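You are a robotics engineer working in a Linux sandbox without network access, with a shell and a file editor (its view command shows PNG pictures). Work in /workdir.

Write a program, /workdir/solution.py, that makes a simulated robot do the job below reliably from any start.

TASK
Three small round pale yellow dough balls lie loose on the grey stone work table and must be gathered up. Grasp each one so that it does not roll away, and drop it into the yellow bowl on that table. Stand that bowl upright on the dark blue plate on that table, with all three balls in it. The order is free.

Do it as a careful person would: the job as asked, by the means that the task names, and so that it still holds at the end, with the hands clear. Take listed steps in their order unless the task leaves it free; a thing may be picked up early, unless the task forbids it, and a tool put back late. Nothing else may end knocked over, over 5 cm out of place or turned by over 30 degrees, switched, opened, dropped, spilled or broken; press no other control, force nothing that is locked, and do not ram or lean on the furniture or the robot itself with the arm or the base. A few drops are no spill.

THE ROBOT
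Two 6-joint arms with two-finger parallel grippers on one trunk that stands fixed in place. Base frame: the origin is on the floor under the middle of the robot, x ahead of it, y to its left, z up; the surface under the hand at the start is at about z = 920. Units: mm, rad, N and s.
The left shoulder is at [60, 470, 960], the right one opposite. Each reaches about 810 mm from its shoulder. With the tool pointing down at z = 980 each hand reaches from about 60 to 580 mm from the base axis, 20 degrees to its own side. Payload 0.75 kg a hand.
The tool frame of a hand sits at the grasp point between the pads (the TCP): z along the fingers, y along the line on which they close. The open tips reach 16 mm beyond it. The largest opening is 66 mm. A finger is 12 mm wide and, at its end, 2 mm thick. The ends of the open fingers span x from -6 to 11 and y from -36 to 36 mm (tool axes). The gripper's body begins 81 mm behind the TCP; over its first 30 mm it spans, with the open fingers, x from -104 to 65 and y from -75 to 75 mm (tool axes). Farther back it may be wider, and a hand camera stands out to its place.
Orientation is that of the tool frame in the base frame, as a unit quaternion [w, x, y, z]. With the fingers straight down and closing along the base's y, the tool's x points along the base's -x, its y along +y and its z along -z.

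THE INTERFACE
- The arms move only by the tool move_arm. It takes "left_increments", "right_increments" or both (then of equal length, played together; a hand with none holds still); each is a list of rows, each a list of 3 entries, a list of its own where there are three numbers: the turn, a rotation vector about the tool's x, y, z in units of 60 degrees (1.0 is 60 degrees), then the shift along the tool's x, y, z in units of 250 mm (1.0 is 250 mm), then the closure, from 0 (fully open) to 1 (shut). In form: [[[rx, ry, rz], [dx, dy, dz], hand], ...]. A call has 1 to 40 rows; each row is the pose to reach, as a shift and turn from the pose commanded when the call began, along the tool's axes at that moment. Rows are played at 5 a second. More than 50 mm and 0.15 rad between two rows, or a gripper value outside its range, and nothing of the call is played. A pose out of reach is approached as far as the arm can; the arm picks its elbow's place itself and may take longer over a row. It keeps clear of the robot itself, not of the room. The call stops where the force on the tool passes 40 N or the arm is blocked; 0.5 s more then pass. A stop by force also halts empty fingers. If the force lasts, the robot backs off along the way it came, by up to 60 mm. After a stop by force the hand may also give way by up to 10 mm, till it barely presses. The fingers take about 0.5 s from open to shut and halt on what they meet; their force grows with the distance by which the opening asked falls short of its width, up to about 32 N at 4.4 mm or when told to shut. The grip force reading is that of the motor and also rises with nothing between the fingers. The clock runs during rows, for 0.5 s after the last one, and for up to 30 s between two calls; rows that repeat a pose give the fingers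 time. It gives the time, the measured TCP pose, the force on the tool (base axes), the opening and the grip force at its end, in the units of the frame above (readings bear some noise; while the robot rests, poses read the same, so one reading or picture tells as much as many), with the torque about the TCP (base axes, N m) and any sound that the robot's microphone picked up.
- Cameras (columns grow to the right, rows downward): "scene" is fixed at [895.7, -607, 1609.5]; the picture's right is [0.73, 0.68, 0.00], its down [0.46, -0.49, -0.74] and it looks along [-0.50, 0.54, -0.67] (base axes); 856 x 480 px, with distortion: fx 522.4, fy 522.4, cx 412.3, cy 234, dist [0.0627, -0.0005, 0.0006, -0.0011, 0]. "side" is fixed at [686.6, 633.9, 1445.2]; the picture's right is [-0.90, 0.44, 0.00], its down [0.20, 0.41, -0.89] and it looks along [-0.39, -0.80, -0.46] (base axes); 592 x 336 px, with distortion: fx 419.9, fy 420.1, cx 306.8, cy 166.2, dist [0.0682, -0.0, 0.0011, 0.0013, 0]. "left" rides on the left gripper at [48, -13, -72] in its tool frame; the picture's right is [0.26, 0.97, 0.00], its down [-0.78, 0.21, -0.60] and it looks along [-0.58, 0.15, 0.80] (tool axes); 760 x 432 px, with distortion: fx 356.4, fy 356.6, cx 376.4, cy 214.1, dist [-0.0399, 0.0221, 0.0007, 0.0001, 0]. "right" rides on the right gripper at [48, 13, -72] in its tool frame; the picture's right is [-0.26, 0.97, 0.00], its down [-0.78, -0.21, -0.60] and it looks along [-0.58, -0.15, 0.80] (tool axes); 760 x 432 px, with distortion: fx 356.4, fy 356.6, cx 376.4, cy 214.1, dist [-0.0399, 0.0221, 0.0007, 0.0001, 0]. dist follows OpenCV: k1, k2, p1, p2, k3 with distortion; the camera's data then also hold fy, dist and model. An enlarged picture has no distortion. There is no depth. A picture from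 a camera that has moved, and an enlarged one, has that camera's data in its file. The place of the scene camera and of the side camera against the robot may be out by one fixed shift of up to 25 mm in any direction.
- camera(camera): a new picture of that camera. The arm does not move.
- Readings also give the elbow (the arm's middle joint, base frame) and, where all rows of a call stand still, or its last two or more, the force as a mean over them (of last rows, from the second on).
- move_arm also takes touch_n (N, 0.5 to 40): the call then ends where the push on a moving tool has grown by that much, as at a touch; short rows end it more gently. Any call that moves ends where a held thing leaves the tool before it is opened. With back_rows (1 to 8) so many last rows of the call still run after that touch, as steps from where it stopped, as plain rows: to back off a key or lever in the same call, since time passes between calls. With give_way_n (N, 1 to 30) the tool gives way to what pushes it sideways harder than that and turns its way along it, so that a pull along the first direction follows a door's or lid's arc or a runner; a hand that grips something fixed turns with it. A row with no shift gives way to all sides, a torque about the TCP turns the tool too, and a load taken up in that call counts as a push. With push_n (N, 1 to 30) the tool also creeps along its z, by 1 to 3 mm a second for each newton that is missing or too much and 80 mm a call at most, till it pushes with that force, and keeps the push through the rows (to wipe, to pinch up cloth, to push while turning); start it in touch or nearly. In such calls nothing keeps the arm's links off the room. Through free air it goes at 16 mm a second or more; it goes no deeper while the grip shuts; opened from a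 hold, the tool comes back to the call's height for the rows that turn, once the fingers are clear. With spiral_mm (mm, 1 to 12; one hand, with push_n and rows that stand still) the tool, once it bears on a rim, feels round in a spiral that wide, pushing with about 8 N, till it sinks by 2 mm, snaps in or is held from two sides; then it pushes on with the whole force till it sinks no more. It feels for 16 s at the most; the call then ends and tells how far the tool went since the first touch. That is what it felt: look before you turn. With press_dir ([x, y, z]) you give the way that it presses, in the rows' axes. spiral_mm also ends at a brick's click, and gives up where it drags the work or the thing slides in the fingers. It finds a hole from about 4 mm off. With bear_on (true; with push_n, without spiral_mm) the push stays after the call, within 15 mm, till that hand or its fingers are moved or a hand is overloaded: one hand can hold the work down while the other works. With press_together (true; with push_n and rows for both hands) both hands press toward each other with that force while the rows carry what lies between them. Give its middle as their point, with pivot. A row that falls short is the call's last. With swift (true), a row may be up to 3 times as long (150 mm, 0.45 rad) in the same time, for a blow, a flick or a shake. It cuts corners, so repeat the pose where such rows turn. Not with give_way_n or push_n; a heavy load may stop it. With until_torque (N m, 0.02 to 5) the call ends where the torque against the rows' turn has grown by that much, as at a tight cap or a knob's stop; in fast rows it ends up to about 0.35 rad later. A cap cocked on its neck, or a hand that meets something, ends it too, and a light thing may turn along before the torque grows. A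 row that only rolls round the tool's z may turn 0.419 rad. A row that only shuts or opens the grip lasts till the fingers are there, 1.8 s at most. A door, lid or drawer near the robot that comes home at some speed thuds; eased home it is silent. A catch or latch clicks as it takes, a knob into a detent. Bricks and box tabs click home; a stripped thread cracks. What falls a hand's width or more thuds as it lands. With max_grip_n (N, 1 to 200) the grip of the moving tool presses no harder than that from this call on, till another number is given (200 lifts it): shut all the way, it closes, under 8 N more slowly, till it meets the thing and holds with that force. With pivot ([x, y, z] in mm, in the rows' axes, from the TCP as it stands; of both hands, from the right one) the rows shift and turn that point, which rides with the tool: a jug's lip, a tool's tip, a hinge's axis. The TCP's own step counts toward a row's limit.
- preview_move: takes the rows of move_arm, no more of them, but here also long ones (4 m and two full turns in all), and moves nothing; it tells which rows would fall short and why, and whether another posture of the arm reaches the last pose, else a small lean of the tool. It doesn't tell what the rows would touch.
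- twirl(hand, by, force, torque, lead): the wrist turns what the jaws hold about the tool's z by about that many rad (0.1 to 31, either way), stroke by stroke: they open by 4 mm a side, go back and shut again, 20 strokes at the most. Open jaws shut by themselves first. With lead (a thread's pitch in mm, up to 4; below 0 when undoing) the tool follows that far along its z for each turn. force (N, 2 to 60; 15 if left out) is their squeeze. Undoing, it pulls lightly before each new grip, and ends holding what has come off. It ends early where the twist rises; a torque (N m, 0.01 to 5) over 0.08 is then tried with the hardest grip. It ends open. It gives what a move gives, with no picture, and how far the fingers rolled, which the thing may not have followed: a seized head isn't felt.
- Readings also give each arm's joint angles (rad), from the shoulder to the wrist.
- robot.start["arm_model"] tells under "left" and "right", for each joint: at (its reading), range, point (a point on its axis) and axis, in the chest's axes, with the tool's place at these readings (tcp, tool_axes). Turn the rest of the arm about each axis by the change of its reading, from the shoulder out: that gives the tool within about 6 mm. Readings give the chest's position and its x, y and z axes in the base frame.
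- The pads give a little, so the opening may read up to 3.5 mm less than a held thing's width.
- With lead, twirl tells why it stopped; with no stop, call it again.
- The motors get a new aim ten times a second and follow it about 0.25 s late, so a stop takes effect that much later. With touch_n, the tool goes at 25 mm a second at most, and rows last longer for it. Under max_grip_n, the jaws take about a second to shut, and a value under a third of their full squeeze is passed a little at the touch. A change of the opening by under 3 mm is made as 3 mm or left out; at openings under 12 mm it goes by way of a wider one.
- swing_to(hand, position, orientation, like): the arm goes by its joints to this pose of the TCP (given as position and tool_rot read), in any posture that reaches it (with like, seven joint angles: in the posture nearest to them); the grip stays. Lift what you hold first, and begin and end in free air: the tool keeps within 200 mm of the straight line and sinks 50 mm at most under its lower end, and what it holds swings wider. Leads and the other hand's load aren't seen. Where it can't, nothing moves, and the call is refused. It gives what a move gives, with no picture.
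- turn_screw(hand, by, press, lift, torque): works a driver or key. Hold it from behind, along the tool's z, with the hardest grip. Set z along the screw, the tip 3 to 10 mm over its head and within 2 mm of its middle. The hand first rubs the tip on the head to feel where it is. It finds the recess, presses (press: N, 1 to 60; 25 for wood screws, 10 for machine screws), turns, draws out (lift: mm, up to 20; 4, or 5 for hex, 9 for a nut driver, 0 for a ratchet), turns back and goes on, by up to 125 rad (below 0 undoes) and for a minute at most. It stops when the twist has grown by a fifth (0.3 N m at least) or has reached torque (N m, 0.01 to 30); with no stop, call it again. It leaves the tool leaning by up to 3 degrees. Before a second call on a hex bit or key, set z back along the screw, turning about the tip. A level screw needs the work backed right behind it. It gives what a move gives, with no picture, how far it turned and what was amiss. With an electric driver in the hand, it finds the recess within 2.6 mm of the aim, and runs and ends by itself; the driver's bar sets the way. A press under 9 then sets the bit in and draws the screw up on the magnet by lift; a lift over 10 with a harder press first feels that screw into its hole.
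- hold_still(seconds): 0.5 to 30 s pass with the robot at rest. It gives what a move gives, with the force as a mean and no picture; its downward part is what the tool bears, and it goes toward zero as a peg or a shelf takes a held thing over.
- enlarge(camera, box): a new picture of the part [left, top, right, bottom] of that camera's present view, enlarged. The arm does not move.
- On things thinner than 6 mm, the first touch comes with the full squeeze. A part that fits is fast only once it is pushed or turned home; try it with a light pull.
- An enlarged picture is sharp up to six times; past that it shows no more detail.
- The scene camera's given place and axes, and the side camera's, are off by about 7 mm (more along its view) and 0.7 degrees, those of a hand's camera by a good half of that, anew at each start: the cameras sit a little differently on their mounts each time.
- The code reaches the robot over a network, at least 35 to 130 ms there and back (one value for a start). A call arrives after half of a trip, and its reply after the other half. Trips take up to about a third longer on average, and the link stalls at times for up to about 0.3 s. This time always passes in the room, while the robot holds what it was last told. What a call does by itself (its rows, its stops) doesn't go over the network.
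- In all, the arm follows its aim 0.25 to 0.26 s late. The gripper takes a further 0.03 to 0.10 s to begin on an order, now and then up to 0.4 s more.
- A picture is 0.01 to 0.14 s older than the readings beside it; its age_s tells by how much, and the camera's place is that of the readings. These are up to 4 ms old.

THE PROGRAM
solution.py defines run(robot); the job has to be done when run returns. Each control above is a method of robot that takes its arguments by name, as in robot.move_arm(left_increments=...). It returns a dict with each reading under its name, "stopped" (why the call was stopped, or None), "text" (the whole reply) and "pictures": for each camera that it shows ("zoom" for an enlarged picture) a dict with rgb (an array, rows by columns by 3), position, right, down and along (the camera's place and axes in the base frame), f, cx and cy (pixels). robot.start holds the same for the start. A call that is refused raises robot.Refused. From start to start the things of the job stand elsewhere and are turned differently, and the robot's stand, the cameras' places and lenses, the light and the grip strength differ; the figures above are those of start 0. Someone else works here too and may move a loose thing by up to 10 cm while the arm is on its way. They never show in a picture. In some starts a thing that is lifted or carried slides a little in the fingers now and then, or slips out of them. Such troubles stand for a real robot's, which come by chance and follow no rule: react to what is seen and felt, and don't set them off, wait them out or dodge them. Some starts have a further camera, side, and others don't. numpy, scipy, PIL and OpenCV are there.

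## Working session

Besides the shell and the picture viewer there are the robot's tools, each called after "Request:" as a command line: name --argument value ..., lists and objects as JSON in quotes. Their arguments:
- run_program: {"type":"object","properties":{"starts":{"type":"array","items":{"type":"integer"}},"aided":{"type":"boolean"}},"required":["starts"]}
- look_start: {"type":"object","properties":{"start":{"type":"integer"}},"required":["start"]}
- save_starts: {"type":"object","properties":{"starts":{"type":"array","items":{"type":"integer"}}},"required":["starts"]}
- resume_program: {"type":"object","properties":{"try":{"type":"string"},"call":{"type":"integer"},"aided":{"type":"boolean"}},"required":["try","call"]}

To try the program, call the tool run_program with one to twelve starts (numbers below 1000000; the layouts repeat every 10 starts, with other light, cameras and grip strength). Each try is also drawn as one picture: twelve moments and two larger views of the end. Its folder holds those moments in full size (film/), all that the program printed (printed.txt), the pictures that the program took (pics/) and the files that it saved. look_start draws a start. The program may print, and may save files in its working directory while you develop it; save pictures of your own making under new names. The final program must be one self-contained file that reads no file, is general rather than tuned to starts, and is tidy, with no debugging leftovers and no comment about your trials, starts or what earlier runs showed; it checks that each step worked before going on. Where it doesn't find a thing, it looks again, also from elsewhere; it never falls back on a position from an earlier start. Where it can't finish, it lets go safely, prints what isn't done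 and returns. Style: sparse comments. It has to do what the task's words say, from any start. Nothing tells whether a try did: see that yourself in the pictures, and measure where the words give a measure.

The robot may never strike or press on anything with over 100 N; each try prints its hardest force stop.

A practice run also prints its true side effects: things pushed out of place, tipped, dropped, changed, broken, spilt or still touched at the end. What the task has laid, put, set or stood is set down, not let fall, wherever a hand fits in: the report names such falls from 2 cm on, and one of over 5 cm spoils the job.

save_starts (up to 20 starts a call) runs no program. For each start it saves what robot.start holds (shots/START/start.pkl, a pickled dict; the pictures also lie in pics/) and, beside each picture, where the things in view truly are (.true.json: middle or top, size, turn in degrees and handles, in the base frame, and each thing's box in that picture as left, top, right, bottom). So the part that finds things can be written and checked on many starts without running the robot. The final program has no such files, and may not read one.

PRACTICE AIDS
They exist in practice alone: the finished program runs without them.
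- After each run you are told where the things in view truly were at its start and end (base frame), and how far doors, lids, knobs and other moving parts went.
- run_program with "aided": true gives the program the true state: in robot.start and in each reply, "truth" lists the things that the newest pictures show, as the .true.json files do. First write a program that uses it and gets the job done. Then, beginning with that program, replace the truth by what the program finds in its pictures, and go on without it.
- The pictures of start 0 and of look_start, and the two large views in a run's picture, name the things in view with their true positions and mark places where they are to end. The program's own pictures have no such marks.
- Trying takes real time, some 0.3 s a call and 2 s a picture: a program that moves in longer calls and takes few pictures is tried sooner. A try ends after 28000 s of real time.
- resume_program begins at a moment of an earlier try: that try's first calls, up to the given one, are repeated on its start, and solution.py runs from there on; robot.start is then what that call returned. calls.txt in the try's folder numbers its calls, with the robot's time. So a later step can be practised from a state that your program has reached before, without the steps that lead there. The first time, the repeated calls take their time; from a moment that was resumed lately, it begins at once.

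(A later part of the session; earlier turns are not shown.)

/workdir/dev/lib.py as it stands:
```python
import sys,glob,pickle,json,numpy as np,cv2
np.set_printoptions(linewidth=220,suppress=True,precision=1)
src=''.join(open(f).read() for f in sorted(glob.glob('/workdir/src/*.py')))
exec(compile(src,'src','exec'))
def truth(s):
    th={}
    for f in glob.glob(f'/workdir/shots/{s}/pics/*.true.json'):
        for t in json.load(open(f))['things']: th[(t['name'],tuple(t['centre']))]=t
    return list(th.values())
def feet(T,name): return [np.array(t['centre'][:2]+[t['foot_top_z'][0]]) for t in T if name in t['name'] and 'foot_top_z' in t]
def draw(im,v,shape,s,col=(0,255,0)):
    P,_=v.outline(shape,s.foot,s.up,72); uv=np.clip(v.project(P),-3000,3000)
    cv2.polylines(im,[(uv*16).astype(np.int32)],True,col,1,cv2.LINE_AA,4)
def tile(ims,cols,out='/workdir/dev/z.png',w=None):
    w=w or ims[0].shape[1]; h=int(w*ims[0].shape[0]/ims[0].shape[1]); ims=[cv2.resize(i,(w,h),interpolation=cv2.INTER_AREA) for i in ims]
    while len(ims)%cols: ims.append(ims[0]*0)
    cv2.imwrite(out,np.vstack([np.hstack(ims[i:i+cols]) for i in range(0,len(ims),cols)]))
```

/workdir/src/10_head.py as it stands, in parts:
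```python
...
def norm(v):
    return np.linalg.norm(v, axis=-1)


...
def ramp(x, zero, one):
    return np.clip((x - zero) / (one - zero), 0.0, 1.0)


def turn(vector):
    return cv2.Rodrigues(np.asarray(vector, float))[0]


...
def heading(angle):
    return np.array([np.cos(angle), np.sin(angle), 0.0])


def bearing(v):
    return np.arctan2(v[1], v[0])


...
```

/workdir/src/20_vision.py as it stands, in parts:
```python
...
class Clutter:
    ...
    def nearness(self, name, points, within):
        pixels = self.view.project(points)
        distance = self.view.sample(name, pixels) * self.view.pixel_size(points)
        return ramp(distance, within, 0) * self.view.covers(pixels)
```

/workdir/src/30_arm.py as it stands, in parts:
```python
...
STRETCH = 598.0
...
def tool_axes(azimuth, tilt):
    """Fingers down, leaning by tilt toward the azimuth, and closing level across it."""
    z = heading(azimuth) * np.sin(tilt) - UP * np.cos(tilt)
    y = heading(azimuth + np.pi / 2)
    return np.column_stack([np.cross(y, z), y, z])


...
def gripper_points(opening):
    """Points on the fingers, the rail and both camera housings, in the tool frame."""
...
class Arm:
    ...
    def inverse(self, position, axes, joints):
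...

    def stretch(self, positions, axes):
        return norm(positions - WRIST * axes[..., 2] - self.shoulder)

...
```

View /workdir/start0/pics/000_scene.png

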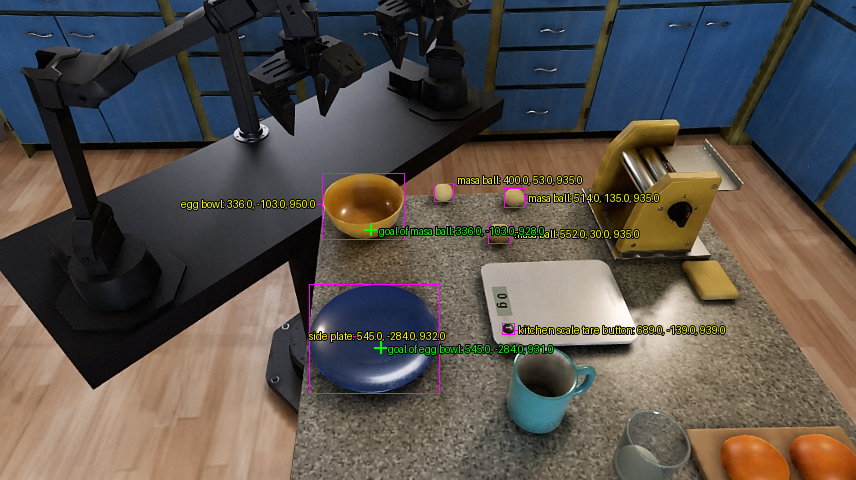

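```bash
cd /workdir; cat dev/base.py | head -150; cat solution.py | tail -80; cat runs/004_start4/printed.txt | head -80; ls runs/004_start4 runs/004_start4/pics
```

```text
import numpy as np, cv2, pickle
from scipy.spatial.transform import Rotation as Rot
def unit(v): v=np.asarray(v,float); return v/np.linalg.norm(v)
def quat_to_R(q): return Rot.from_quat([q[1],q[2],q[3],q[0]]).as_matrix()
DOWN=np.diag([-1.,1,-1])
def tool_R(az,tilt,roll):
    return Rot.from_euler('z',az).as_matrix()@Rot.from_euler('y',-tilt).as_matrix()@DOWN@Rot.from_euler('z',roll).as_matrix()
def project(c,P):
    P=np.atleast_2d(P)-c['position']; R=np.array([c['right'],c['down'],c['along']])
    K=np.array([[c['f'],0,c['cx']],[0,c.get('fy',c['f']),c['cy']],[0,0,1]])
    return cv2.projectPoints((P@R.T).astype(float),np.zeros(3),np.zeros(3),K,np.array(c.get('dist',np.zeros(5)),float))[0][:,0]
SH={'left':np.array([60,470,960.]),'right':np.array([60,-470,960.])}
class B:
    def __init__(s,robot):
        s.r=robot; s.last=robot.start; s.log=[('start',None,robot.start)]; s.grip={'left':0,'right':0}
    def call(s,name,**k):
        o=getattr(s.r,name)(**k); s.log.append((name,k,o))
        if 'left_position' in o: s.last=o
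        return o
    def pose(s,h): return np.array(s.last[h+'_position']),quat_to_R(s.last[h+'_tool_rot'])
    def rel(s,h,d,rv=(0,0,0),grip=None,step=25,hold=1,**k):
        if grip is not None: s.grip[h]=grip
        d=np.array(d,float); rv=np.array(rv,float)
        n=int(max(1,np.ceil(np.linalg.norm(d)/step),np.ceil(np.linalg.norm(rv)/0.12)))
        rows=[[list(rv*t/(np.pi/3)),list(d*t/250),s.grip[h]] for t in list(np.arange(1,n+1)/n)+[1]*hold]
        return s.call('move_arm',**{h+'_increments':rows},**k)
    def go(s,h,p,R,**k):
        p0,R0=s.pose(h)
        o=s.rel(h,R0.T@(np.array(p)-p0),Rot.from_matrix(R0.T@R).as_rotvec(),**k)
        p1,R1=s.pose(h)
        print(h,'go',np.round(p,1),'err',np.round(p1-p,1),np.round(np.degrees(Rot.from_matrix(R1@R.T).as_rotvec()),1),'F',o[h+'_force'],o['stopped'],o['clock'])
        return o
    def save(s): pickle.dump(s.log,open('log.pkl','wb'))
J6=[0,1,3,4,5,6]
def rod(a,t):
    K=np.array([[0,-a[2],a[1]],[a[2],0,-a[0]],[-a[1],a[0],0]])
    return np.eye(3)+np.sin(t)*K+(1-np.cos(t))*K@K
class Kin:
    def __init__(s,start,h):
        m=start['arm_model'][h]; o=np.array([0,0,960.])
        s.at=np.array(m['at'])[J6]; s.pt=np.array(m['point'])[J6]+o; s.ax=np.array([unit(a) for a in np.array(m['axis'])[J6]])
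        s.tcp=np.array(m['tcp'])+o; s.R=Rot.from_matrix(np.array(m['tool_axes']).T).as_matrix(); s.rng=np.array(m['range'])[J6]
    def fk(s,q,jac=False):
        R=np.eye(3); t=np.zeros(3); A=[];P=[]
        for a,p,d in zip(s.ax,s.pt,q-s.at):
            A.append(R@a); P.append(R@p+t)
            r=rod(a,d); t=t+R@(p-r@p); R=R@r
        p=R@s.tcp+t
        if not jac: return p,R@s.R
        A=np.array(A); return p,R@s.R,np.vstack([np.cross(A,p-np.array(P)).T,A.T])
    def ik(s,p,R,q):
        q=np.array(q,float)
        for i in range(60):
            p0,R0,J=s.fk(q,True)
            e=np.r_[p-p0,Rot.from_matrix(R@R0.T).as_rotvec()]
            if np.abs(e[:3]).max()<1e-3 and np.abs(e[3:]).max()<1e-5: return q
            d=np.linalg.solve(J,e); q=q+d*min(1,0.3/np.abs(d).max()); q[2]=max(q[2],0.25)
        return None
def R_to_quat(R): q=Rot.from_matrix(R).as_quat(); return [q[3],q[0],q[1],q[2]]
PLAY=np.array([2.5,18,8,2.5,3,3])/1000; SAG=np.array([0,-21,-8,0,0,0])/1000
def rotvec(R): return Rot.from_matrix(R).as_rotvec()
class Arm:
    def __init__(s,b,h):
        s.b=b; s.h=h; s.k=Kin(b.r.start,h); s.sag=SAG.copy(); s.grip=0.
        s.cmd=s.k.fk(s.q()+SAG*0.7)
    def pose(s): return s.b.pose(s.h)
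    def q(s):
        q=np.array(s.b.last[s.h+'_joint angles'])[J6]; r=s.k.ik(*s.pose(),q)
        return q if r is None else r
    def follow(s,poses,step=25,hold=1,**kw):
        p0,R0=s.pose(); q=s.q(); way=[]
        for p,R in poses:
            rv=rotvec(R0.T@R); n=int(max(1,np.ceil(np.linalg.norm(p-p0)/step),np.ceil(np.linalg.norm(rv)/0.09)))
            way+=[(p0+(p-p0)*t,R0@Rot.from_rotvec(rv*t).as_matrix()) for t in np.arange(1,n+1)/n]
            p0,R0=p,R
        qc=s.k.ik(*s.cmd,q); side=np.clip((qc-q-s.sag)/PLAY,-1,1); cmds=[]; ref=q.copy(); q0=q.copy()
        for p,R in way:
            qn=s.k.ik(p,R,q)
            if qn is None: print('unreach'); continue
            q=qn; mv=np.abs(q-ref)>0.0015
            side=np.where(mv,np.sign(q-ref),side); ref=np.where(mv,q,ref)
            cmds.append(s.k.fk(q+s.sag+side*PLAY))
        cmds+=[cmds[-1]]*hold
        while cmds:
            part,cmds=cmds[:40],cmds[40:]; cp,cR=s.cmd
            rows=[[list(rotvec(cR.T@R)/(np.pi/3)),list(cR.T@(p-cp)/250),s.grip] for p,R in part]
            o=s.b.call('move_arm',**{s.h+'_increments':rows},**kw); s.cmd=part[-1]
            if o['stopped'] or 'out of reach' in o['text']: print(o['text'])
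        qm=s.q(); lag=s.k.ik(*s.cmd,qm)-qm
        moved=(qm-q0)*side>0.002
        s.sag=np.where(moved,s.sag+0.7*(lag-side*PLAY-s.sag),np.clip(s.sag,lag-PLAY,lag+PLAY))
        return o
    def go(s,p,R,tol=1.5,n=3,**kw):
        out=''
        for i in range(n):
            s.follow([(p,R)],**kw); e=s.pose()[0]-p; out+=' '+str(np.round(e,1))
            if np.linalg.norm(e)<tol: break
        print(s.h,np.round(p),out,np.round(np.degrees(np.linalg.norm(rotvec(s.pose()[1].T@R))),1),s.b.last['clock'])
    def look(s,tag):
        o=s.b.call('camera',camera=s.h); s.b.shots.append((tag,s.h,s.pose(),o['pictures'][s.h],o.get('truth'),s.b.last[s.h+'_width']))
    def set_grip(s,g,**kw):
        s.grip=g; return s.b.call('move_arm',**{s.h+'_increments':[[[0,0,0],[0,0,0],g]]*2},**kw)
def tilt_for(h,p,reach=585):
    d=p-SH[h]; r=np.hypot(d[0],d[1])
    for t in np.radians(np.arange(0,60,2.)):
        if np.hypot(r-200*np.sin(t),d[2]+200*np.cos(t))<reach: return t
    return t
class Arm:
    def __init__(s,b,h):
        s.b=b; s.h=h; s.k=Kin(b.r.start,h); s.sag=SAG.copy(); s.grip=0.
        s.cmd=s.k.fk(s.q()+SAG*0.7)
    def pose(s): return s.b.pose(s.h)
    def q(s):
        q=np.array(s.b.last[s.h+'_joint angles'])[J6]; r=s.k.ik(*s.pose(),q)
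        return q if r is None else r
    def follow(s,poses,step=25,hold=1,**kw):
        p0,R0=s.pose(); q=s.q(); way=[]
        for p,R in poses:
            rv=rotvec(R0.T@R); n=int(max(1,np.ceil(np.linalg.norm(p-p0)/step),np.ceil(np.linalg.norm(rv)/0.09)))
            way+=[(p0+(p-p0)*t,R0@Rot.from_rotvec(rv*t).as_matrix()) for t in np.arange(1,n+1)/n]
            p0,R0=p,R
        qc=s.k.ik(*s.cmd,q); side=np.clip((qc-q-s.sag)/PLAY,-1,1); cmds=[]; ref=q.copy(); q0=q.copy()
        for p,R in way:
            qn=s.k.ik(p,R,q)
            if qn is None: print('unreach'); continue
            q=qn; mv=np.abs(q-ref)>0.0015
            side=np.where(mv,np.sign(q-ref),side); ref=np.where(mv,q,ref)
            cmds.append(s.k.fk(q+s.sag+side*PLAY))
        cmds+=[cmds[-1]]*hold
        while cmds:
            part,cmds=cmds[:40],cmds[40:]; cp,cR=s.cmd
            rows=[[list(rotvec(cR.T@R)/(np.pi/3)),list(cR.T@(p-cp)/250),s.grip] for p,R in part]
            o=s.b.call('move_arm',**{s.h+'_increments':rows},**kw); s.cmd=part[-1]
            if o['stopped'] or 'out of reach' in o['text']: print(o['text'])
        qm=s.q(); lag=s.k.ik(*s.cmd,qm)-qm
        moved=(qm-q0)*side>0.002
        s.sag=np.where(moved,s.sag+0.7*(lag-side*PLAY-s.sag),np.clip(s.sag,lag-PLAY,lag+PLAY))
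        return o
    def go(s,p,R,tol=1.5,n=3,**kw):
        out=''
        for i in range(n):
            s.follow([(p,R)],**kw); e=s.pose()[0]-p; out+=' '+str(np.round(e,1))
            if np.linalg.norm(e)<tol: break
        print(s.h,np.round(p),out,np.round(np.degrees(np.linalg.norm(rotvec(s.pose()[1].T@R))),1),s.b.last['clock'])
    def look(s,tag):
        o=s.b.call('camera',camera=s.h); s.b.shots.append((tag,s.h,s.pose(),o['pictures'][s.h],o.get('truth'),s.b.last[s.h+'_width']))
    def set_grip(s,g,**kw):
        s.grip=g; return s.b.call('move_arm',**{s.h+'_increments':[[[0,0,0],[0,0,0],g]]*2},**kw)
def tilt_for(h,p,reach=585):
    d=p-SH[h]; r=np.hypot(d[0],d[1])
    for t in np.radians(np.arange(0,60,2.)):
        if np.hypot(r-200*np.sin(t),d[2]+200*np.cos(t))<reach: return t
    return t
def run(robot):
    b=B(robot); b.shots=[]
    try:
        A={h:Arm(b,h) for h in SH}
        def truth():
            T=b.call('camera',camera='scene')['truth']
            return [np.array(t['centre']) for t in T if 'ball' in t['name']],[np.array(t['centre']) for t in T if 'bowl' in t['name']][0],[np.array(t['centre']) for t in T if 'plate' in t['name']][0]
        def park(h):
            sg=1 if h=='left' else -1; p=np.array([300,sg*430,1150.]); d=p-SH[h]
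            A[h].go(p,tool_R(np.arctan2(d[1],d[0]),0,0),n=1)
        park('left'); park('right')
        balls,bowl,plate=truth()
        for h in SH:
            a=A[h]; ball=min(balls,key=lambda p:np.linalg.norm(p-SH[h]))
            d=ball-SH[h]; az=np.arctan2(d[1],d[0]); R=tool_R(az,max(0.2,tilt_for(h,ball+[0,0,50])),0)
            for z in (160,100,60,35,60,100):
                a.go(ball-z*R[:,2],R); a.look('ball%d'%z)
            a.go(ball-150*R[:,2],R)
            for g in (0.5,0.9,0): a.set_grip(g); a.look('grip')
            balls,bowl,plate=truth()
            d=bowl-SH[h]; az=np.arctan2(d[1],d[0]); u=np.array([np.cos(az),np.sin(az),0])
            R=tool_R(az,max(0.3,tilt_for(h,bowl+[0,0,80])),0)
            for z in (180,110):
                a.go(bowl-z*R[:,2],R); a.look('bowl%d'%z)
            if h=='right':
                rim=bowl-70*u+[0,0,25]
                for roll in (90,-90):
                    R=tool_R(az,0.45,np.radians(roll))
                    for z in (120,50,120):
                        a.go(rim-z*R[:,2],R); a.look('rim%d'%z)
                    a.go(rim-z*R[:,2],tool_R(az,0.45,0))
            park(h)
    finally:
        pickle.dump(b.shots,open('shots.pkl','wb'))
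left [ 300.  430. 1150.]  [-0.9 -1.3  1. ] 0.5 1.2
right [ 300. -430. 1150.]  [-3.8  0.1  4.7] 0.8 4.1
left [ 425.   38. 1074.]  [ 2.2  0.5 -5.7] [ 1.8  1.5 -6.3] [ 0.3  0.8 -1.8] 0.5 10.5
left [ 445.   15. 1022.]  [-1.4 -0.1  3.7] [-0.2  0.1 -1.4] 0.3 13.1
left [458.  -0. 987.]  [-0.9 -0.4  1.5] [-0.1 -1.1 -0.3] 0.2 15.4
left [466. -10. 965.]  [ 1.2 -0.8 -1.3] [ 1.1 -0.5 -3.1] [ 0.4  0.6 -4.2] 0.4 18.9
left [458.  -0. 987.]  [ 0.2  1.2 -0.9] 0.3 20.2
left [ 445.   15. 1022.]  [-0.7  0.6  0.9] 0.3 21.6
left [ 429.   34. 1065.]  [-0.7  0.2  1.8] [ 0.2  0.4 -0.8] 0.5 23.9
left [ 344.  -17. 1061.]  [-0.  -0.4  3.8] [-0.5 -0.5  3.1] [-0.2 -0.4  1.2] 0.3 32.3
left [ 372.  -64. 1018.]  [ 0.6  0.6 -1.8] [ 0.8 -0.8  0.1] 0.5 34.8
left [ 300.  430. 1150.]  [-0.8  4.1  2.5] 1.4 40.0
right [ 440.  -63. 1085.]  [ 1.6  0.1 -8.5] [ 0.5 -0.5  0.1] 0.2 45.4
right [ 454.  -48. 1029.]  [-0.6  0.3 -3.7] [1.4 0.1 2. ] [-0.7  1.2 -2.7] 0.4 49.0
right [463. -38. 991.]  [-0.8 -0.5 -0.1] 0.5 50.3
right [469. -32. 968.]  [-0.4 -0.2 -2. ] [-0.3  0.9  1.8] [-0.8  1.  -4.8] 0.2 53.7
right [463. -38. 991.]  [ 1.  -0.2 -1.9] [ 0.8 -0.2  0.2] 0.2 56.0
right [ 454.  -48. 1029.]  [0.1 0.1 1.7] [-1.1 -0.3 -0.7] 0.2 58.4
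right [ 442.  -61. 1076.]  [-0.  -0.3  0.1] 0.1 60.0
right [ 377. -175. 1122.]  [-2.2 -2.6  5.5] [ 0.1 -0.7  0.8] 0.4 67.3
right [ 392. -161. 1055.]  [-0.9 -1.5 -1.1] [ 0.2  0.5 -0.8] 0.2 69.9
right [ 327. -222. 1083.]  [-0.6 -0.7  5. ] [ 0.5  0.9 -1.5] [-1.1 -0.7  1. ] 0.2 76.5
right [ 349. -201. 1020.]  [ 0.3 -0.4 -1.5] [-0.1 -1.   1.2] [ 0.7  1.  -1.9] 0.6 80.2
right [ 327. -222. 1083.]  [-0.3  0.1  3.7] [ 0.6  0.5 -2.1] [-0.5 -0.4  0.9] 0.4 83.9
right [ 327. -222. 1083.]  [ 0.1  1.1 -2.5] [ 0.3 -1.6  2.9] [-0.3  1.2 -1.8] 0.5 90.6
right [ 327. -222. 1083.]  [-0.3 -1.3  4.7] [-0.6  1.6 -3.7] [ 0.3 -0.7 -0.1] 0.4 97.1
right [ 349. -201. 1020.]  [ 0.7  0.1 -2.4] [ 0.3 -0.5  0.6] 0.3 99.6
right [ 327. -222. 1083.]  [-0.4  0.8  2.7] [-0.2  0.1  1.6] [ 1.2 -0.1 -3.4] 0.7 103.2
right [ 327. -222. 1083.]  [-1.9 -1.5  1.4] [-0.3 -0.8 -3. ] [-0.6  0.1  3. ] 0.3 109.8
right [ 300. -430. 1150.]  [ 3.3  0.8 -1.3] 0.2 112.5
runs/004_start4:
calls.txt
film
film.png
pics
printed.txt
shots.pkl
solution.py

runs/004_start4/pics:
000_left.json
000_left.png
000_right.json
000_right.png
000_scene.json
000_scene.png
000_side.json
000_side.png
003_scene.json
003_scene.png
008_left.json
008_left.png
011_left.json
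011_left.png
015_left.json
015_left.png
019_left.json
019_left.png
021_left.json
021_left.png
024_left.json
024_left.png
028_left.json
028_left.png
030_left.json
030_left.png
033_left.json
033_left.png
034_scene.json
034_scene.png
038_left.json
038_left.png
042_left.json
042_left.png
048_right.json
048_right.png
052_right.json
052_right.png
054_right.json
054_right.png
059_right.json
059_right.png
063_right.json
063_right.png
066_right.json
066_right.png
070_right.json
070_right.png
072_right.json
072_right.png
074_right.json
074_right.png
075_scene.json
075_scene.png
078_right.json
078_right.png
082_right.json
082_right.png
087_right.json
087_right.png
091_right.json
091_right.png
096_right.json
096_right.png
105_right.json
105_right.png
108_right.json
108_right.png
113_right.json
113_right.png
```

```bash
cd /workdir; cat dev/tab.py; python3 - <<'E'
exec(open('dev/lib.py').read())
for s in range(10):
    T=truth(s)
    d=pickle.load(open(f'shots/{s}/start.pkl','rb'))
    print(s, list(d['pictures'].keys()), np.array(d['left_position']), np.array(d['right_position']))
    for t in T: print('    ',t['name'],t['centre'],t.get('size'),t.get('turn'))
E
```

```text
import pickle, json, glob, numpy as np, sys
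for s in range(int(sys.argv[1]),int(sys.argv[2])):
    d=pickle.load(open(f'shots/{s}/start.pkl','rb'))
    th={}
    for f in glob.glob(f'shots/{s}/pics/*.true.json'):
        for t in json.load(open(f))['things']:
            th[(t['name'],tuple(t['centre']))]=t
    print(s, 'cams',list(d['pictures']), 'scene',d['pictures']['scene']['position'],'L',d['left_position'],'R',d['right_position'], 'chest', d['chest position'])
    for k in sorted(th):
        t=th[k]
        if 'size' in t: print('   ',k[0],k[1],t['size'],t['foot_top_z'])
0 ['scene', 'right', 'left', 'side'] [ 273.1   98.5 1167. ] [ 307.5 -175.7 1167.7]
     masa ball [514.0, 135.0, 935.0] [40.0, 40.0, 31.0] None
     egg bowl [336.0, -103.0, 950.0] [150.0, 143.0, 61.0] None
     masa ball [400.0, 53.0, 935.0] [40.0, 40.0, 31.0] None
     masa ball [552.0, 30.0, 935.0] [40.0, 40.0, 31.0] None
     side plate [545.0, -284.0, 932.0] [196.0, 186.0, 24.0] None
     kitchen scale tare button [689.0, -139.0, 939.0] None None
1 ['scene', 'right', 'left', 'side'] [ 300.2  470.  1165.8] [ 299.2 -190.3 1167.5]
     masa ball [559.0, 72.0, 935.0] [40.0, 40.0, 31.0] None
     egg bowl [371.0, -138.0, 950.0] [150.0, 143.0, 61.0] None
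     masa ball [409.0, -18.0, 935.0] [40.0, 40.0, 31.0] None
     masa ball [554.0, -27.0, 935.0] [40.0, 40.0, 31.0] None
     side plate [528.0, -277.0, 932.0] [196.0, 186.0, 24.0] None
     pasta roller crank [665.0, 309.0, 972.0] None None
2 ['scene', 'right', 'left', 'side'] [ 304.4  181.5 1168.4] [ 300.5 -470.1 1158.4]
     masa ball [622.0, 228.0, 935.0] [40.0, 40.0, 31.0] None
     egg bowl [359.0, 15.0, 950.0] [150.0, 143.0, 61.0] None
     masa ball [474.0, 144.0, 935.0] [40.0, 40.0, 31.0] None
     masa ball [583.0, 180.0, 935.0] [40.0, 40.0, 31.0] None
     side plate [583.0, -143.0, 932.0] [196.0, 186.0, 24.0] None
3 ['scene', 'right', 'left', 'side'] [ 300.5  470.4 1165.5] [ 253.3 -141.4 1168.1]
     masa ball [534.0, 26.0, 935.0] [40.0, 40.0, 31.0] None
     egg bowl [333.0, -73.0, 950.0] [150.0, 143.0, 61.0] None
     masa ball [453.0, 98.0, 935.0] [40.0, 40.0, 31.0] None
     masa ball [463.0, 4.0, 935.0] [40.0, 40.0, 31.0] None
     side plate [509.0, -170.0, 932.0] [196.0, 186.0, 24.0] None
     pasta roller crank [630.0, 344.0, 972.0] None None
4 ['scene', 'right', 'left', 'side'] [ 300.2  469.8 1164.3] [ 291.6 -202.4 1167.9]
     masa ball [565.0, -5.0, 935.0] [40.0, 40.0, 31.0] None
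     egg bowl [416.0, -139.0, 950.0] [150.0, 143.0, 61.0] None
     masa ball [477.0, -23.0, 935.0] [40.0, 40.0, 31.0] None
     masa ball [623.0, -60.0, 935.0] [40.0, 40.0, 31.0] None
     side plate [586.0, -307.0, 932.0] [196.0, 186.0, 24.0] None
5 ['scene', 'right', 'left', 'side'] [ 300.   470.2 1163.5] [ 259.  -130.7 1167.3]
     masa ball [595.0, 144.0, 935.0] [40.0, 40.0, 31.0] None
     egg bowl [390.0, -118.0, 950.0] [150.0, 143.0, 61.0] None
     masa ball [473.0, 25.0, 935.0] [40.0, 40.0, 31.0] None
     masa ball [570.0, 23.0, 935.0] [40.0, 40.0, 31.0] None
     side plate [586.0, -224.0, 932.0] [196.0, 186.0, 24.0] None
6 ['scene', 'right', 'left', 'side'] [ 268.   112.  1167.6] [ 267.1 -113.7 1167.5]
     masa ball [472.0, 99.0, 935.0] [40.0, 40.0, 31.0] None
     egg bowl [356.0, -60.0, 950.0] [150.0, 143.0, 61.0] None
     masa ball [521.0, 152.0, 935.0] [40.0, 40.0, 31.0] None
     masa ball [586.0, 115.0, 935.0] [40.0, 40.0, 31.0] None
     side plate [562.0, -180.0, 932.0] [196.0, 186.0, 24.0] None
7 ['scene', 'right', 'left', 'side'] [ 300.3  469.8 1164.1] [ 296.  -195.1 1168. ]
     masa ball [518.0, 115.0, 935.0] [40.0, 40.0, 31.0] None
     egg bowl [322.0, -105.0, 950.0] [150.0, 143.0, 61.0] None
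     masa ball [388.0, -2.0, 935.0] [40.0, 40.0, 31.0] None
     masa ball [418.0, 63.0, 935.0] [40.0, 40.0, 31.0] None
     side plate [540.0, -243.0, 932.0] [196.0, 186.0, 24.0] None
     pasta roller crank [630.0, 344.0, 972.0] None None
8 ['scene', 'right', 'left', 'side'] [ 273.1   98.1 1166.4] [ 264.9 -118.8 1167.3]
     masa ball [383.0, 114.0, 935.0] [40.0, 40.0, 31.0] None
     egg bowl [381.0, -162.0, 950.0] [150.0, 143.0, 61.0] None
     masa ball [352.0, 47.0, 935.0] [40.0, 40.0, 31.0] None
     masa ball [472.0, 6.0, 935.0] [40.0, 40.0, 31.0] None
     side plate [709.0, -138.0, 932.0] [196.0, 186.0, 24.0] None
     front pasta roll [435.0, 305.0, 1032.0] None None
     pasta roller crank [302.0, 338.0, 972.0] None None
     back pasta roll [435.0, 338.0, 1032.0] None None
     pasta thickness dial [536.0, 335.0, 1030.0] None None
     kitchen scale [630.0, 125.0, 929.0] [170.0, 220.0, 18.0] None
9 ['scene', 'right', 'left', 'side'] [ 305.2  180.8 1167.6] [ 300.4 -469.9 1158. ]
     masa ball [612.0, 263.0, 935.0] [40.0, 40.0, 31.0] None
     egg bowl [364.0, 53.0, 950.0] [150.0, 143.0, 61.0] None
     masa ball [438.0, 148.0, 935.0] [40.0, 40.0, 31.0] None
     masa ball [532.0, 248.0, 935.0] [40.0, 40.0, 31.0] None
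     side plate [544.0, -103.0, 932.0] [196.0, 186.0, 24.0] None
```

```bash
cd /workdir; python3 - <<'E'
exec(open('dev/lib.py').read())
fs=[f'runs/004_start4/pics/{n}.png' for n in ('011_left','019_left','042_left','082_right','091_right','108_right')]
tile([cv2.imread(f) for f in fs],2,w=640)
E
cat runs/004_start4/calls.txt | head -20; cat runs/004_start4/pics/011_left.json
```

```text
1 1.2 s move_arm
2 4.1 s move_arm
3 4.2 s camera
4 8.4 s move_arm
5 9.5 s move_arm
6 10.5 s move_arm
7 10.6 s camera
8 12.1 s move_arm
9 13.1 s move_arm
10 13.2 s camera
11 14.4 s move_arm
12 15.4 s move_arm
13 15.6 s camera
14 16.8 s move_arm
15 17.8 s move_arm
16 18.9 s move_arm
17 19.0 s camera
18 20.2 s move_arm
19 20.3 s camera
20 21.6 s move_arm
{"position": [384.0, 66.5, 1058.9], "right": [0.5948, 0.7936, -0.1284], "down": [0.395, -0.1495, 0.9064], "along": [0.7001, -0.5898, -0.4024], "f": 356.4, "cx": 376.4, "cy": 214.1, "fy": 356.6, "dist": [-0.0399, 0.0221, 0.0007, 0.0001, 0], "model": "radial", "age_s": 0.021}
```

View /workdir/dev/z.png

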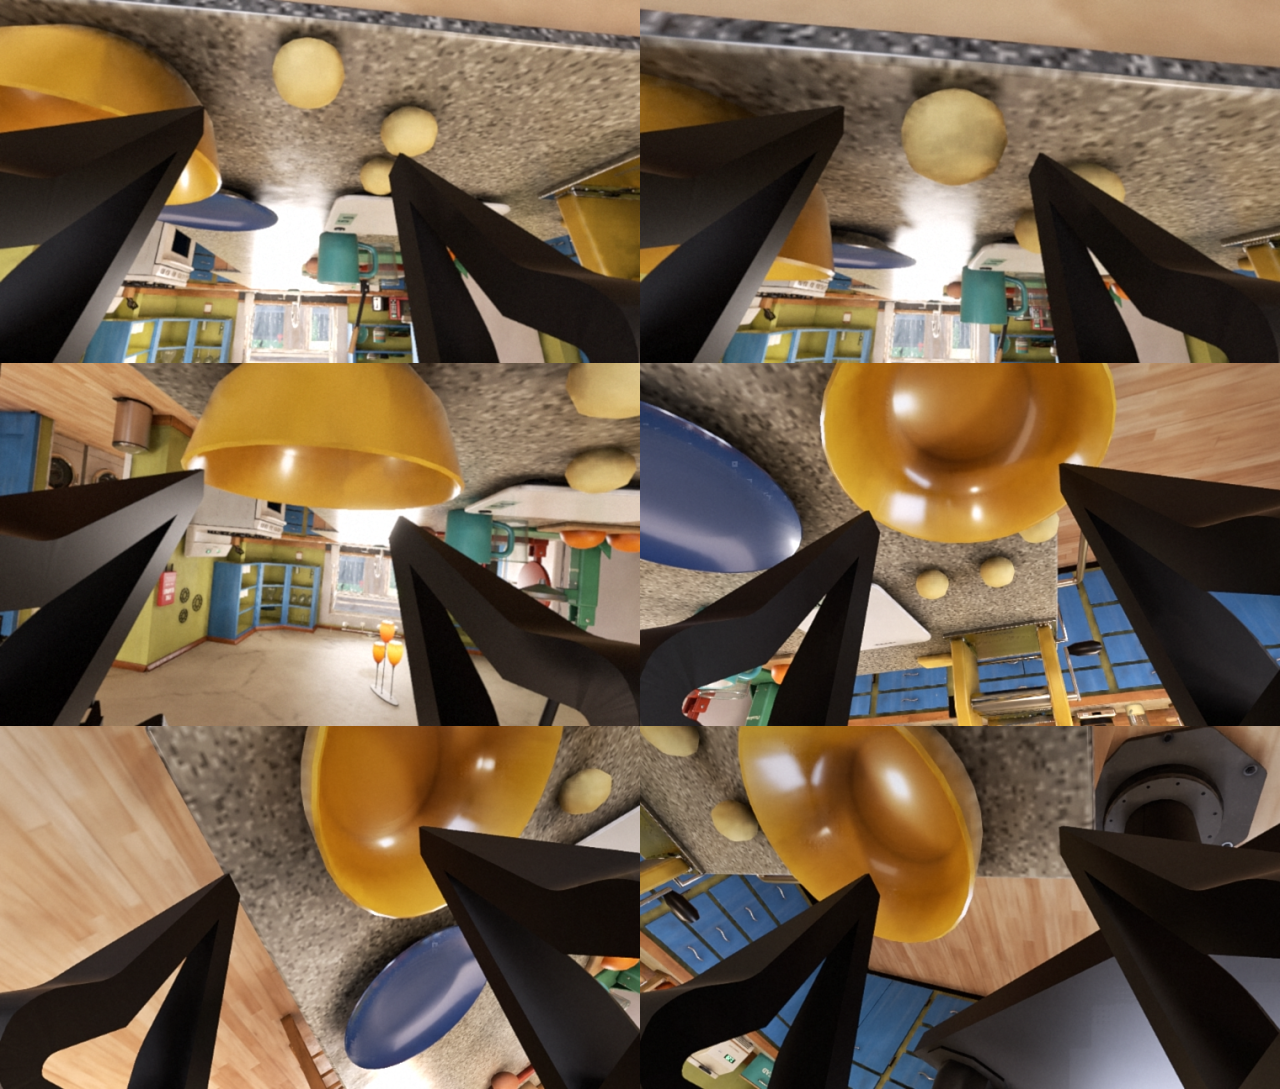

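```bash
cd /workdir; cat > src/40_plan.py <<'E'
# ---------------------------------------------------------------- planning

HOLD = np.array([3.0, 0.0, 8.0])
BALL_OPENING = 60.0
RELEASE_OPENING = 50.0
RIM_OPENING = 26.0
WALL_SLOPE = np.radians(19)
BOWL_LIFT = 42.0


@dataclass
class Plan:
    """A tool pose, given from the foot of the thing that it is meant for."""

    cost: float
    offset: np.ndarray
    axes: np.ndarray


def wall_distance(points, shape, foot):
    local = np.stack([gap(points, foot), points[..., 2] - foot[2]], axis=-1)[..., None, :]
    starts, spans = shape.rings[:-1], np.diff(shape.rings, axis=0)
    share = np.clip(((local - starts) * spans).sum(-1) / (spans ** 2).sum(-1), 0, 1)
    return norm(local - starts - spans * share[..., None]).min(axis=-1)


def leaning_axes(arm, target, swings, tilts):
    """Tool axes that lean away from the shoulder, with a small cost for the less natural ones."""
    away = bearing(target - arm.shoulder)
    pairs = np.radians([(swing, tilt) for swing in swings for tilt in tilts])
    axes = np.array([tool_axes(away + swing, tilt) for swing, tilt in pairs])
    return axes, 0.15 * pairs[:, 0] ** 2 + 1.5 * (pairs[:, 1] - 0.2) ** 2


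def rim_pose(side, swing, flip, up=UP):
    """The offset and axes for pinching the bowl's wall on one side, swung about the wall's normal."""
    out, along = heading(side), heading(side + np.pi / 2)
    down = -out * np.sin(WALL_SLOPE) - UP * np.cos(WALL_SLOPE)
    y = flip * np.cross(along, down)
    z = down * np.cos(swing) + along * np.sin(swing)
    axes = np.column_stack([np.cross(y, z), y, z])
    lean = turn(np.cross(UP, up))
    return lean @ (out * 71.5 + UP * BOWL.height + down * 24 - axes @ [3, 0, 14]), lean @ axes


def best_plan(arm, foot, costs, offsets, axes):
    for i in np.argsort(costs)[:20]:
        if np.isfinite(costs[i]) and arm.inverse(foot + offsets[i], axes[i], arm.rest(foot)) is not None:
            return Plan(costs[i], offsets[i], axes[i])
    return None


@dataclass
class World:
    """Where the things are; the balls in the bowl are given from its foot."""

    bowl: np.ndarray = None
    plate: np.ndarray = None
    loose: list = field(default_factory=list)
    inside: list = field(default_factory=list)
    clutter: Clutter = None

    def obstacles(self):
        things = [(BOWL, self.bowl), (PLATE, self.plate)] + [(BALL, ball.foot) for ball in self.loose]
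        return [(shape, foot) for shape, foot in things if foot is not None]

    def pose_costs(self, arm, positions, axes, opening, handled=None, lift=0.0):
        """What speaks against each pose and the way into it; infinite where it cannot be had."""
        stretch = arm.stretch(positions + UP * lift, axes)
        costs = np.full(len(positions), np.inf)
        usable = stretch < STRETCH - 2
        if not usable.any():
            return costs
        body = np.vstack([gripper_points(opening) - [0, 0, back] for back in (0, 18, 45)])
        points = positions[usable, None] + body @ axes[usable].transpose(0, 2, 1)
        height = points[..., 2] - TABLE
        clear = height[:, body[:, 2] < -40].min(axis=1)
        for shape, foot in self.obstacles():
            if handled is None or gap(foot, handled) > 25:
                distance = (norm(points - foot - UP * EQUATOR) - BALL.radius if shape is BALL
                            else wall_distance(points, shape, foot))
                clear = np.minimum(clear, distance.min(axis=1))
        cost = ramp(stretch[usable], 565, STRETCH) + 5 * ramp(clear, 22, 0) ** 2
        if self.clutter:
            cost += 2.0 * (self.clutter.nearness("tall", points, 30) * ramp(height, 200, 150)).max(axis=1)
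            cost += 1.5 * (self.clutter.nearness("flat", points, 45) * ramp(height, 35, 20)).max(axis=1)
        costs[usable] = np.where(clear > 4, cost, np.inf)
        return costs

    def plan_grasp(self, arm, foot):
        axes, costs = leaning_axes(arm, foot, range(-90, 91, 15), range(0, 49, 4))
        offsets = UP * EQUATOR - axes @ HOLD
        costs += self.pose_costs(arm, foot + offsets, axes, BALL_OPENING, handled=foot, lift=10)
        return best_plan(arm, foot, costs, offsets, axes)

    def plan_release(self, arm):
        """Where to let go of a ball: low over a free part of the bowl's floor."""
        axes, costs = leaning_axes(arm, self.bowl, (-30, 0, 30), range(4, 53, 6))
        away = bearing(self.bowl - arm.shoulder)
        spots = np.array([heading(away + angle) * 20 for angle in np.arange(6) * np.pi / 3])
        crowding = sum((ramp(gap(spots, ball), 45, 0) for ball in self.inside), np.zeros(len(spots)))
        lowest = BOWL_FLOOR + EQUATOR + (BALL.height + 3 if self.inside else 8)
        i, j, rise = (a.ravel() for a in np.meshgrid(range(len(axes)), range(len(spots)), (0, 8, 16, 26, 38)))
        offsets = spots[j] + UP * (lowest + rise)[:, None] - axes[i] @ HOLD
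        costs = costs[i] + 2 * crowding[j] + rise / 15
        costs += self.pose_costs(arm, self.bowl + offsets, axes[i], RELEASE_OPENING)
        return best_plan(arm, self.bowl, costs, offsets, axes[i])

    def plan_rim(self, arm, bowl):
        """A pinch of the rim that also serves for setting the bowl on the plate."""
        away = bearing(bowl.foot - arm.shoulder)
        turned = bearing(self.plate - arm.shoulder) - away
        choices = np.array([(side, swing, flip) for side in np.radians(range(-180, 180, 15))
                            for swing in np.radians(range(-50, 51, 10)) for flip in (-1, 1)])
        offsets, axes = map(np.array, zip(*(rim_pose(away + side, swing, flip, bowl.up)
                                            for side, swing, flip in choices)))
        costs = 1.5 * choices[:, 1] ** 2 + 0.3 * (1 + axes[:, :, 0] @ heading(away)) ** 2
        costs += self.pose_costs(arm, bowl.foot + offsets, axes, RIM_OPENING, bowl.foot, BOWL_LIFT)
        for ball in self.inside:
            costs += 2 * ramp(norm(offsets + 16 * axes[:, :, 2] - ball - UP * EQUATOR), 45, 25)
        spin = turn(UP * turned)
        costs += self.without_bowl().pose_costs(
            arm, self.plate + UP * PLATE_FLOOR + offsets @ spin.T, spin @ axes, RIM_OPENING, lift=BOWL_LIFT - PLATE_FLOOR)
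        return best_plan(arm, bowl.foot, costs, offsets, axes)

    def plan_stand(self, arm, offset, axes, foot):
        """How to turn the held bowl about the vertical for standing it at a place."""
        turned = bearing(foot - arm.shoulder) - bearing(arm.position - offset - arm.shoulder)
        swings = np.radians(range(-60, 61, 10))
        spins = np.array([turn(UP * (turned + swing)) for swing in swings])
        costs = swings ** 2 + self.without_bowl().pose_costs(arm, foot + spins @ offset, spins @ axes, RIM_OPENING, lift=25)
        return best_plan(arm, foot, costs, spins @ offset, spins @ axes)

    def without_bowl(self):
        return World(None, self.plate, self.loose, self.inside, self.clutter)


E
python3 - <<'E'
import re
s=open('/workdir/src/30_arm.py').read()
s=s.replace('''    def stretch(self, positions, axes):''','''    def rest(self, target):
        """Joint angles of an easy posture that faces the target."""
        return np.array([self.home[0] + self.sweep * (bearing(target - self.shoulder) - self.facing),
                         *self.home[1:5], 0.0])

    def stretch(self, positions, axes):''')
open('/workdir/src/30_arm.py','w').write(s)
E
python3 - <<'E'
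exec(open('dev/lib.py').read())
np.set_printoptions(precision=3)
d=pickle.load(open('shots/0/start.pkl','rb'))
for h in HANDS:
    m=d['arm_model'][h]
    for k in m: print(h,k,np.array(m[k]).tolist())
np.set_printoptions(precision=0)
for s in range(40):
    d=pickle.load(open(f'shots/{s}/start.pkl','rb')); print(s,np.array(d['pictures']['scene']['position']),end='; ')
E
```

```text
left at [1.04982, 0.40963, 0.0, 0.61662, 0.0014, 2.12721, 1.04859]
left range [[-3.05433, 3.05433], [-1.81514, 1.22173], [0.0, 0.0], [0.03491, 3.10669], [-3.05433, 3.05433], [-1.8326, 2.19911], [-3.05433, 3.05433]]
left point [[60.0, 470.0, -48.1], [60.0, 470.0, 0.0], [60.0, 470.0, 0.0], [146.7, 319.0, 251.5], [231.8, 170.6, 355.0], [274.4, 96.4, 406.8], [273.6, 97.4, 302.1]]
left axis [[0.0, 0.0, -1.0], [0.8674, 0.4977, 0.0], [0.0, 0.0, 0.0], [0.8674, 0.4977, 0.0], [-0.4257, 0.742, -0.5179], [0.8677, 0.4971, -0.0011], [0.007, -0.0099, 0.9999]]
left slides [False, False, False, False, False, False, False]
left tcp [273.1, 98.4, 207.1]
left tool_axes [[-1.0, 0.0012, 0.0062], [0.0013, 1.0, 0.0099], [-0.0062, 0.0099, -0.9999]]
right at [0.87179, 0.18431, 0.0, 0.9629, -0.00052, 2.00556, 0.86917]
right range [[-3.05433, 3.05433], [-1.81514, 1.22173], [0.0, 0.0], [0.03491, 3.10669], [-3.05433, 3.05433], [-1.8326, 2.19911], [-3.05433, 3.05433]]
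right point [[60.0, -470.0, -48.0], [60.0, -470.0, 0.0], [60.0, -470.0, 0.0], [133.0, -383.1, 284.0], [250.3, -243.5, 366.2], [309.0, -173.7, 407.3], [308.3, -174.7, 302.6]]
right axis [[0.0, 0.0, 1.0], [-0.7655, 0.6434, 0.0], [0.0, 0.0, 0.0], [-0.7655, 0.6434, 0.0], [0.5865, 0.6979, 0.411], [-0.7654, 0.6436, -0.0005], [-0.0069, -0.009, -0.9999]]
right slides [False, False, False, False, False, False, False]
right tcp [307.7, -175.5, 207.6]
right tool_axes [[-1.0, -0.0016, 0.0061], [-0.0016, 1.0, -0.0089], [-0.0061, -0.009, -0.9999]]
0 [ 896. -607. 1610.]; 1 [ 501. -564. 1836.]; 2 [1073. -203. 1646.]; 3 [1016.  280. 1611.]; 4 [1201.  222. 1639.]; 5 [1169.   36. 1573.]; 6 [ 557.  517. 1651.]; 7 [ 790.  342. 1859.]; 8 [ 899. -475. 1740.]; 9 [ 873. -326. 1794.]; 10 [ 932. -118. 1801.]; 11 [1189.   16. 1586.]; 12 [ 316.  951. 1646.]; 13 [ 906.  229. 1748.]; 14 [ 361.  644. 1784.]; 15 [ 950.  385. 1714.]; 16 [ 927.  140. 1651.]; 17 [1026.  432. 1601.]; 18 [1099.  -70. 1815.]; 19 [1112.   -0. 1625.]; 20 [ 796. -596. 1696.]; 21 [1085.  -16. 1730.]; 22 [1082. -325. 1644.]; 23 [1009. -346. 1976.]; 24 [ 840. -742. 1579.]; 25 [ 932. -460. 1656.]; 26 [ 969.   69. 1715.]; 27 [ 984. -122. 1715.]; 28 [1168. -354. 1524.]; 29 [ 816. -119. 1937.]; 30 [ 135.  444. 1871.]; 31 [ 760. -672. 1630.]; 32 [ 912. -535. 1624.]; 33 [ 853.  311. 1557.]; 34 [ 927. -339. 1868.]; 35 [ 724.  436. 1834.]; 36 [ 760.  328. 1741.]; 37 [1093. -153. 1683.]; 38 [ 753.  787. 1730.]; 39 [1014.  176. 1704.]; 
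```

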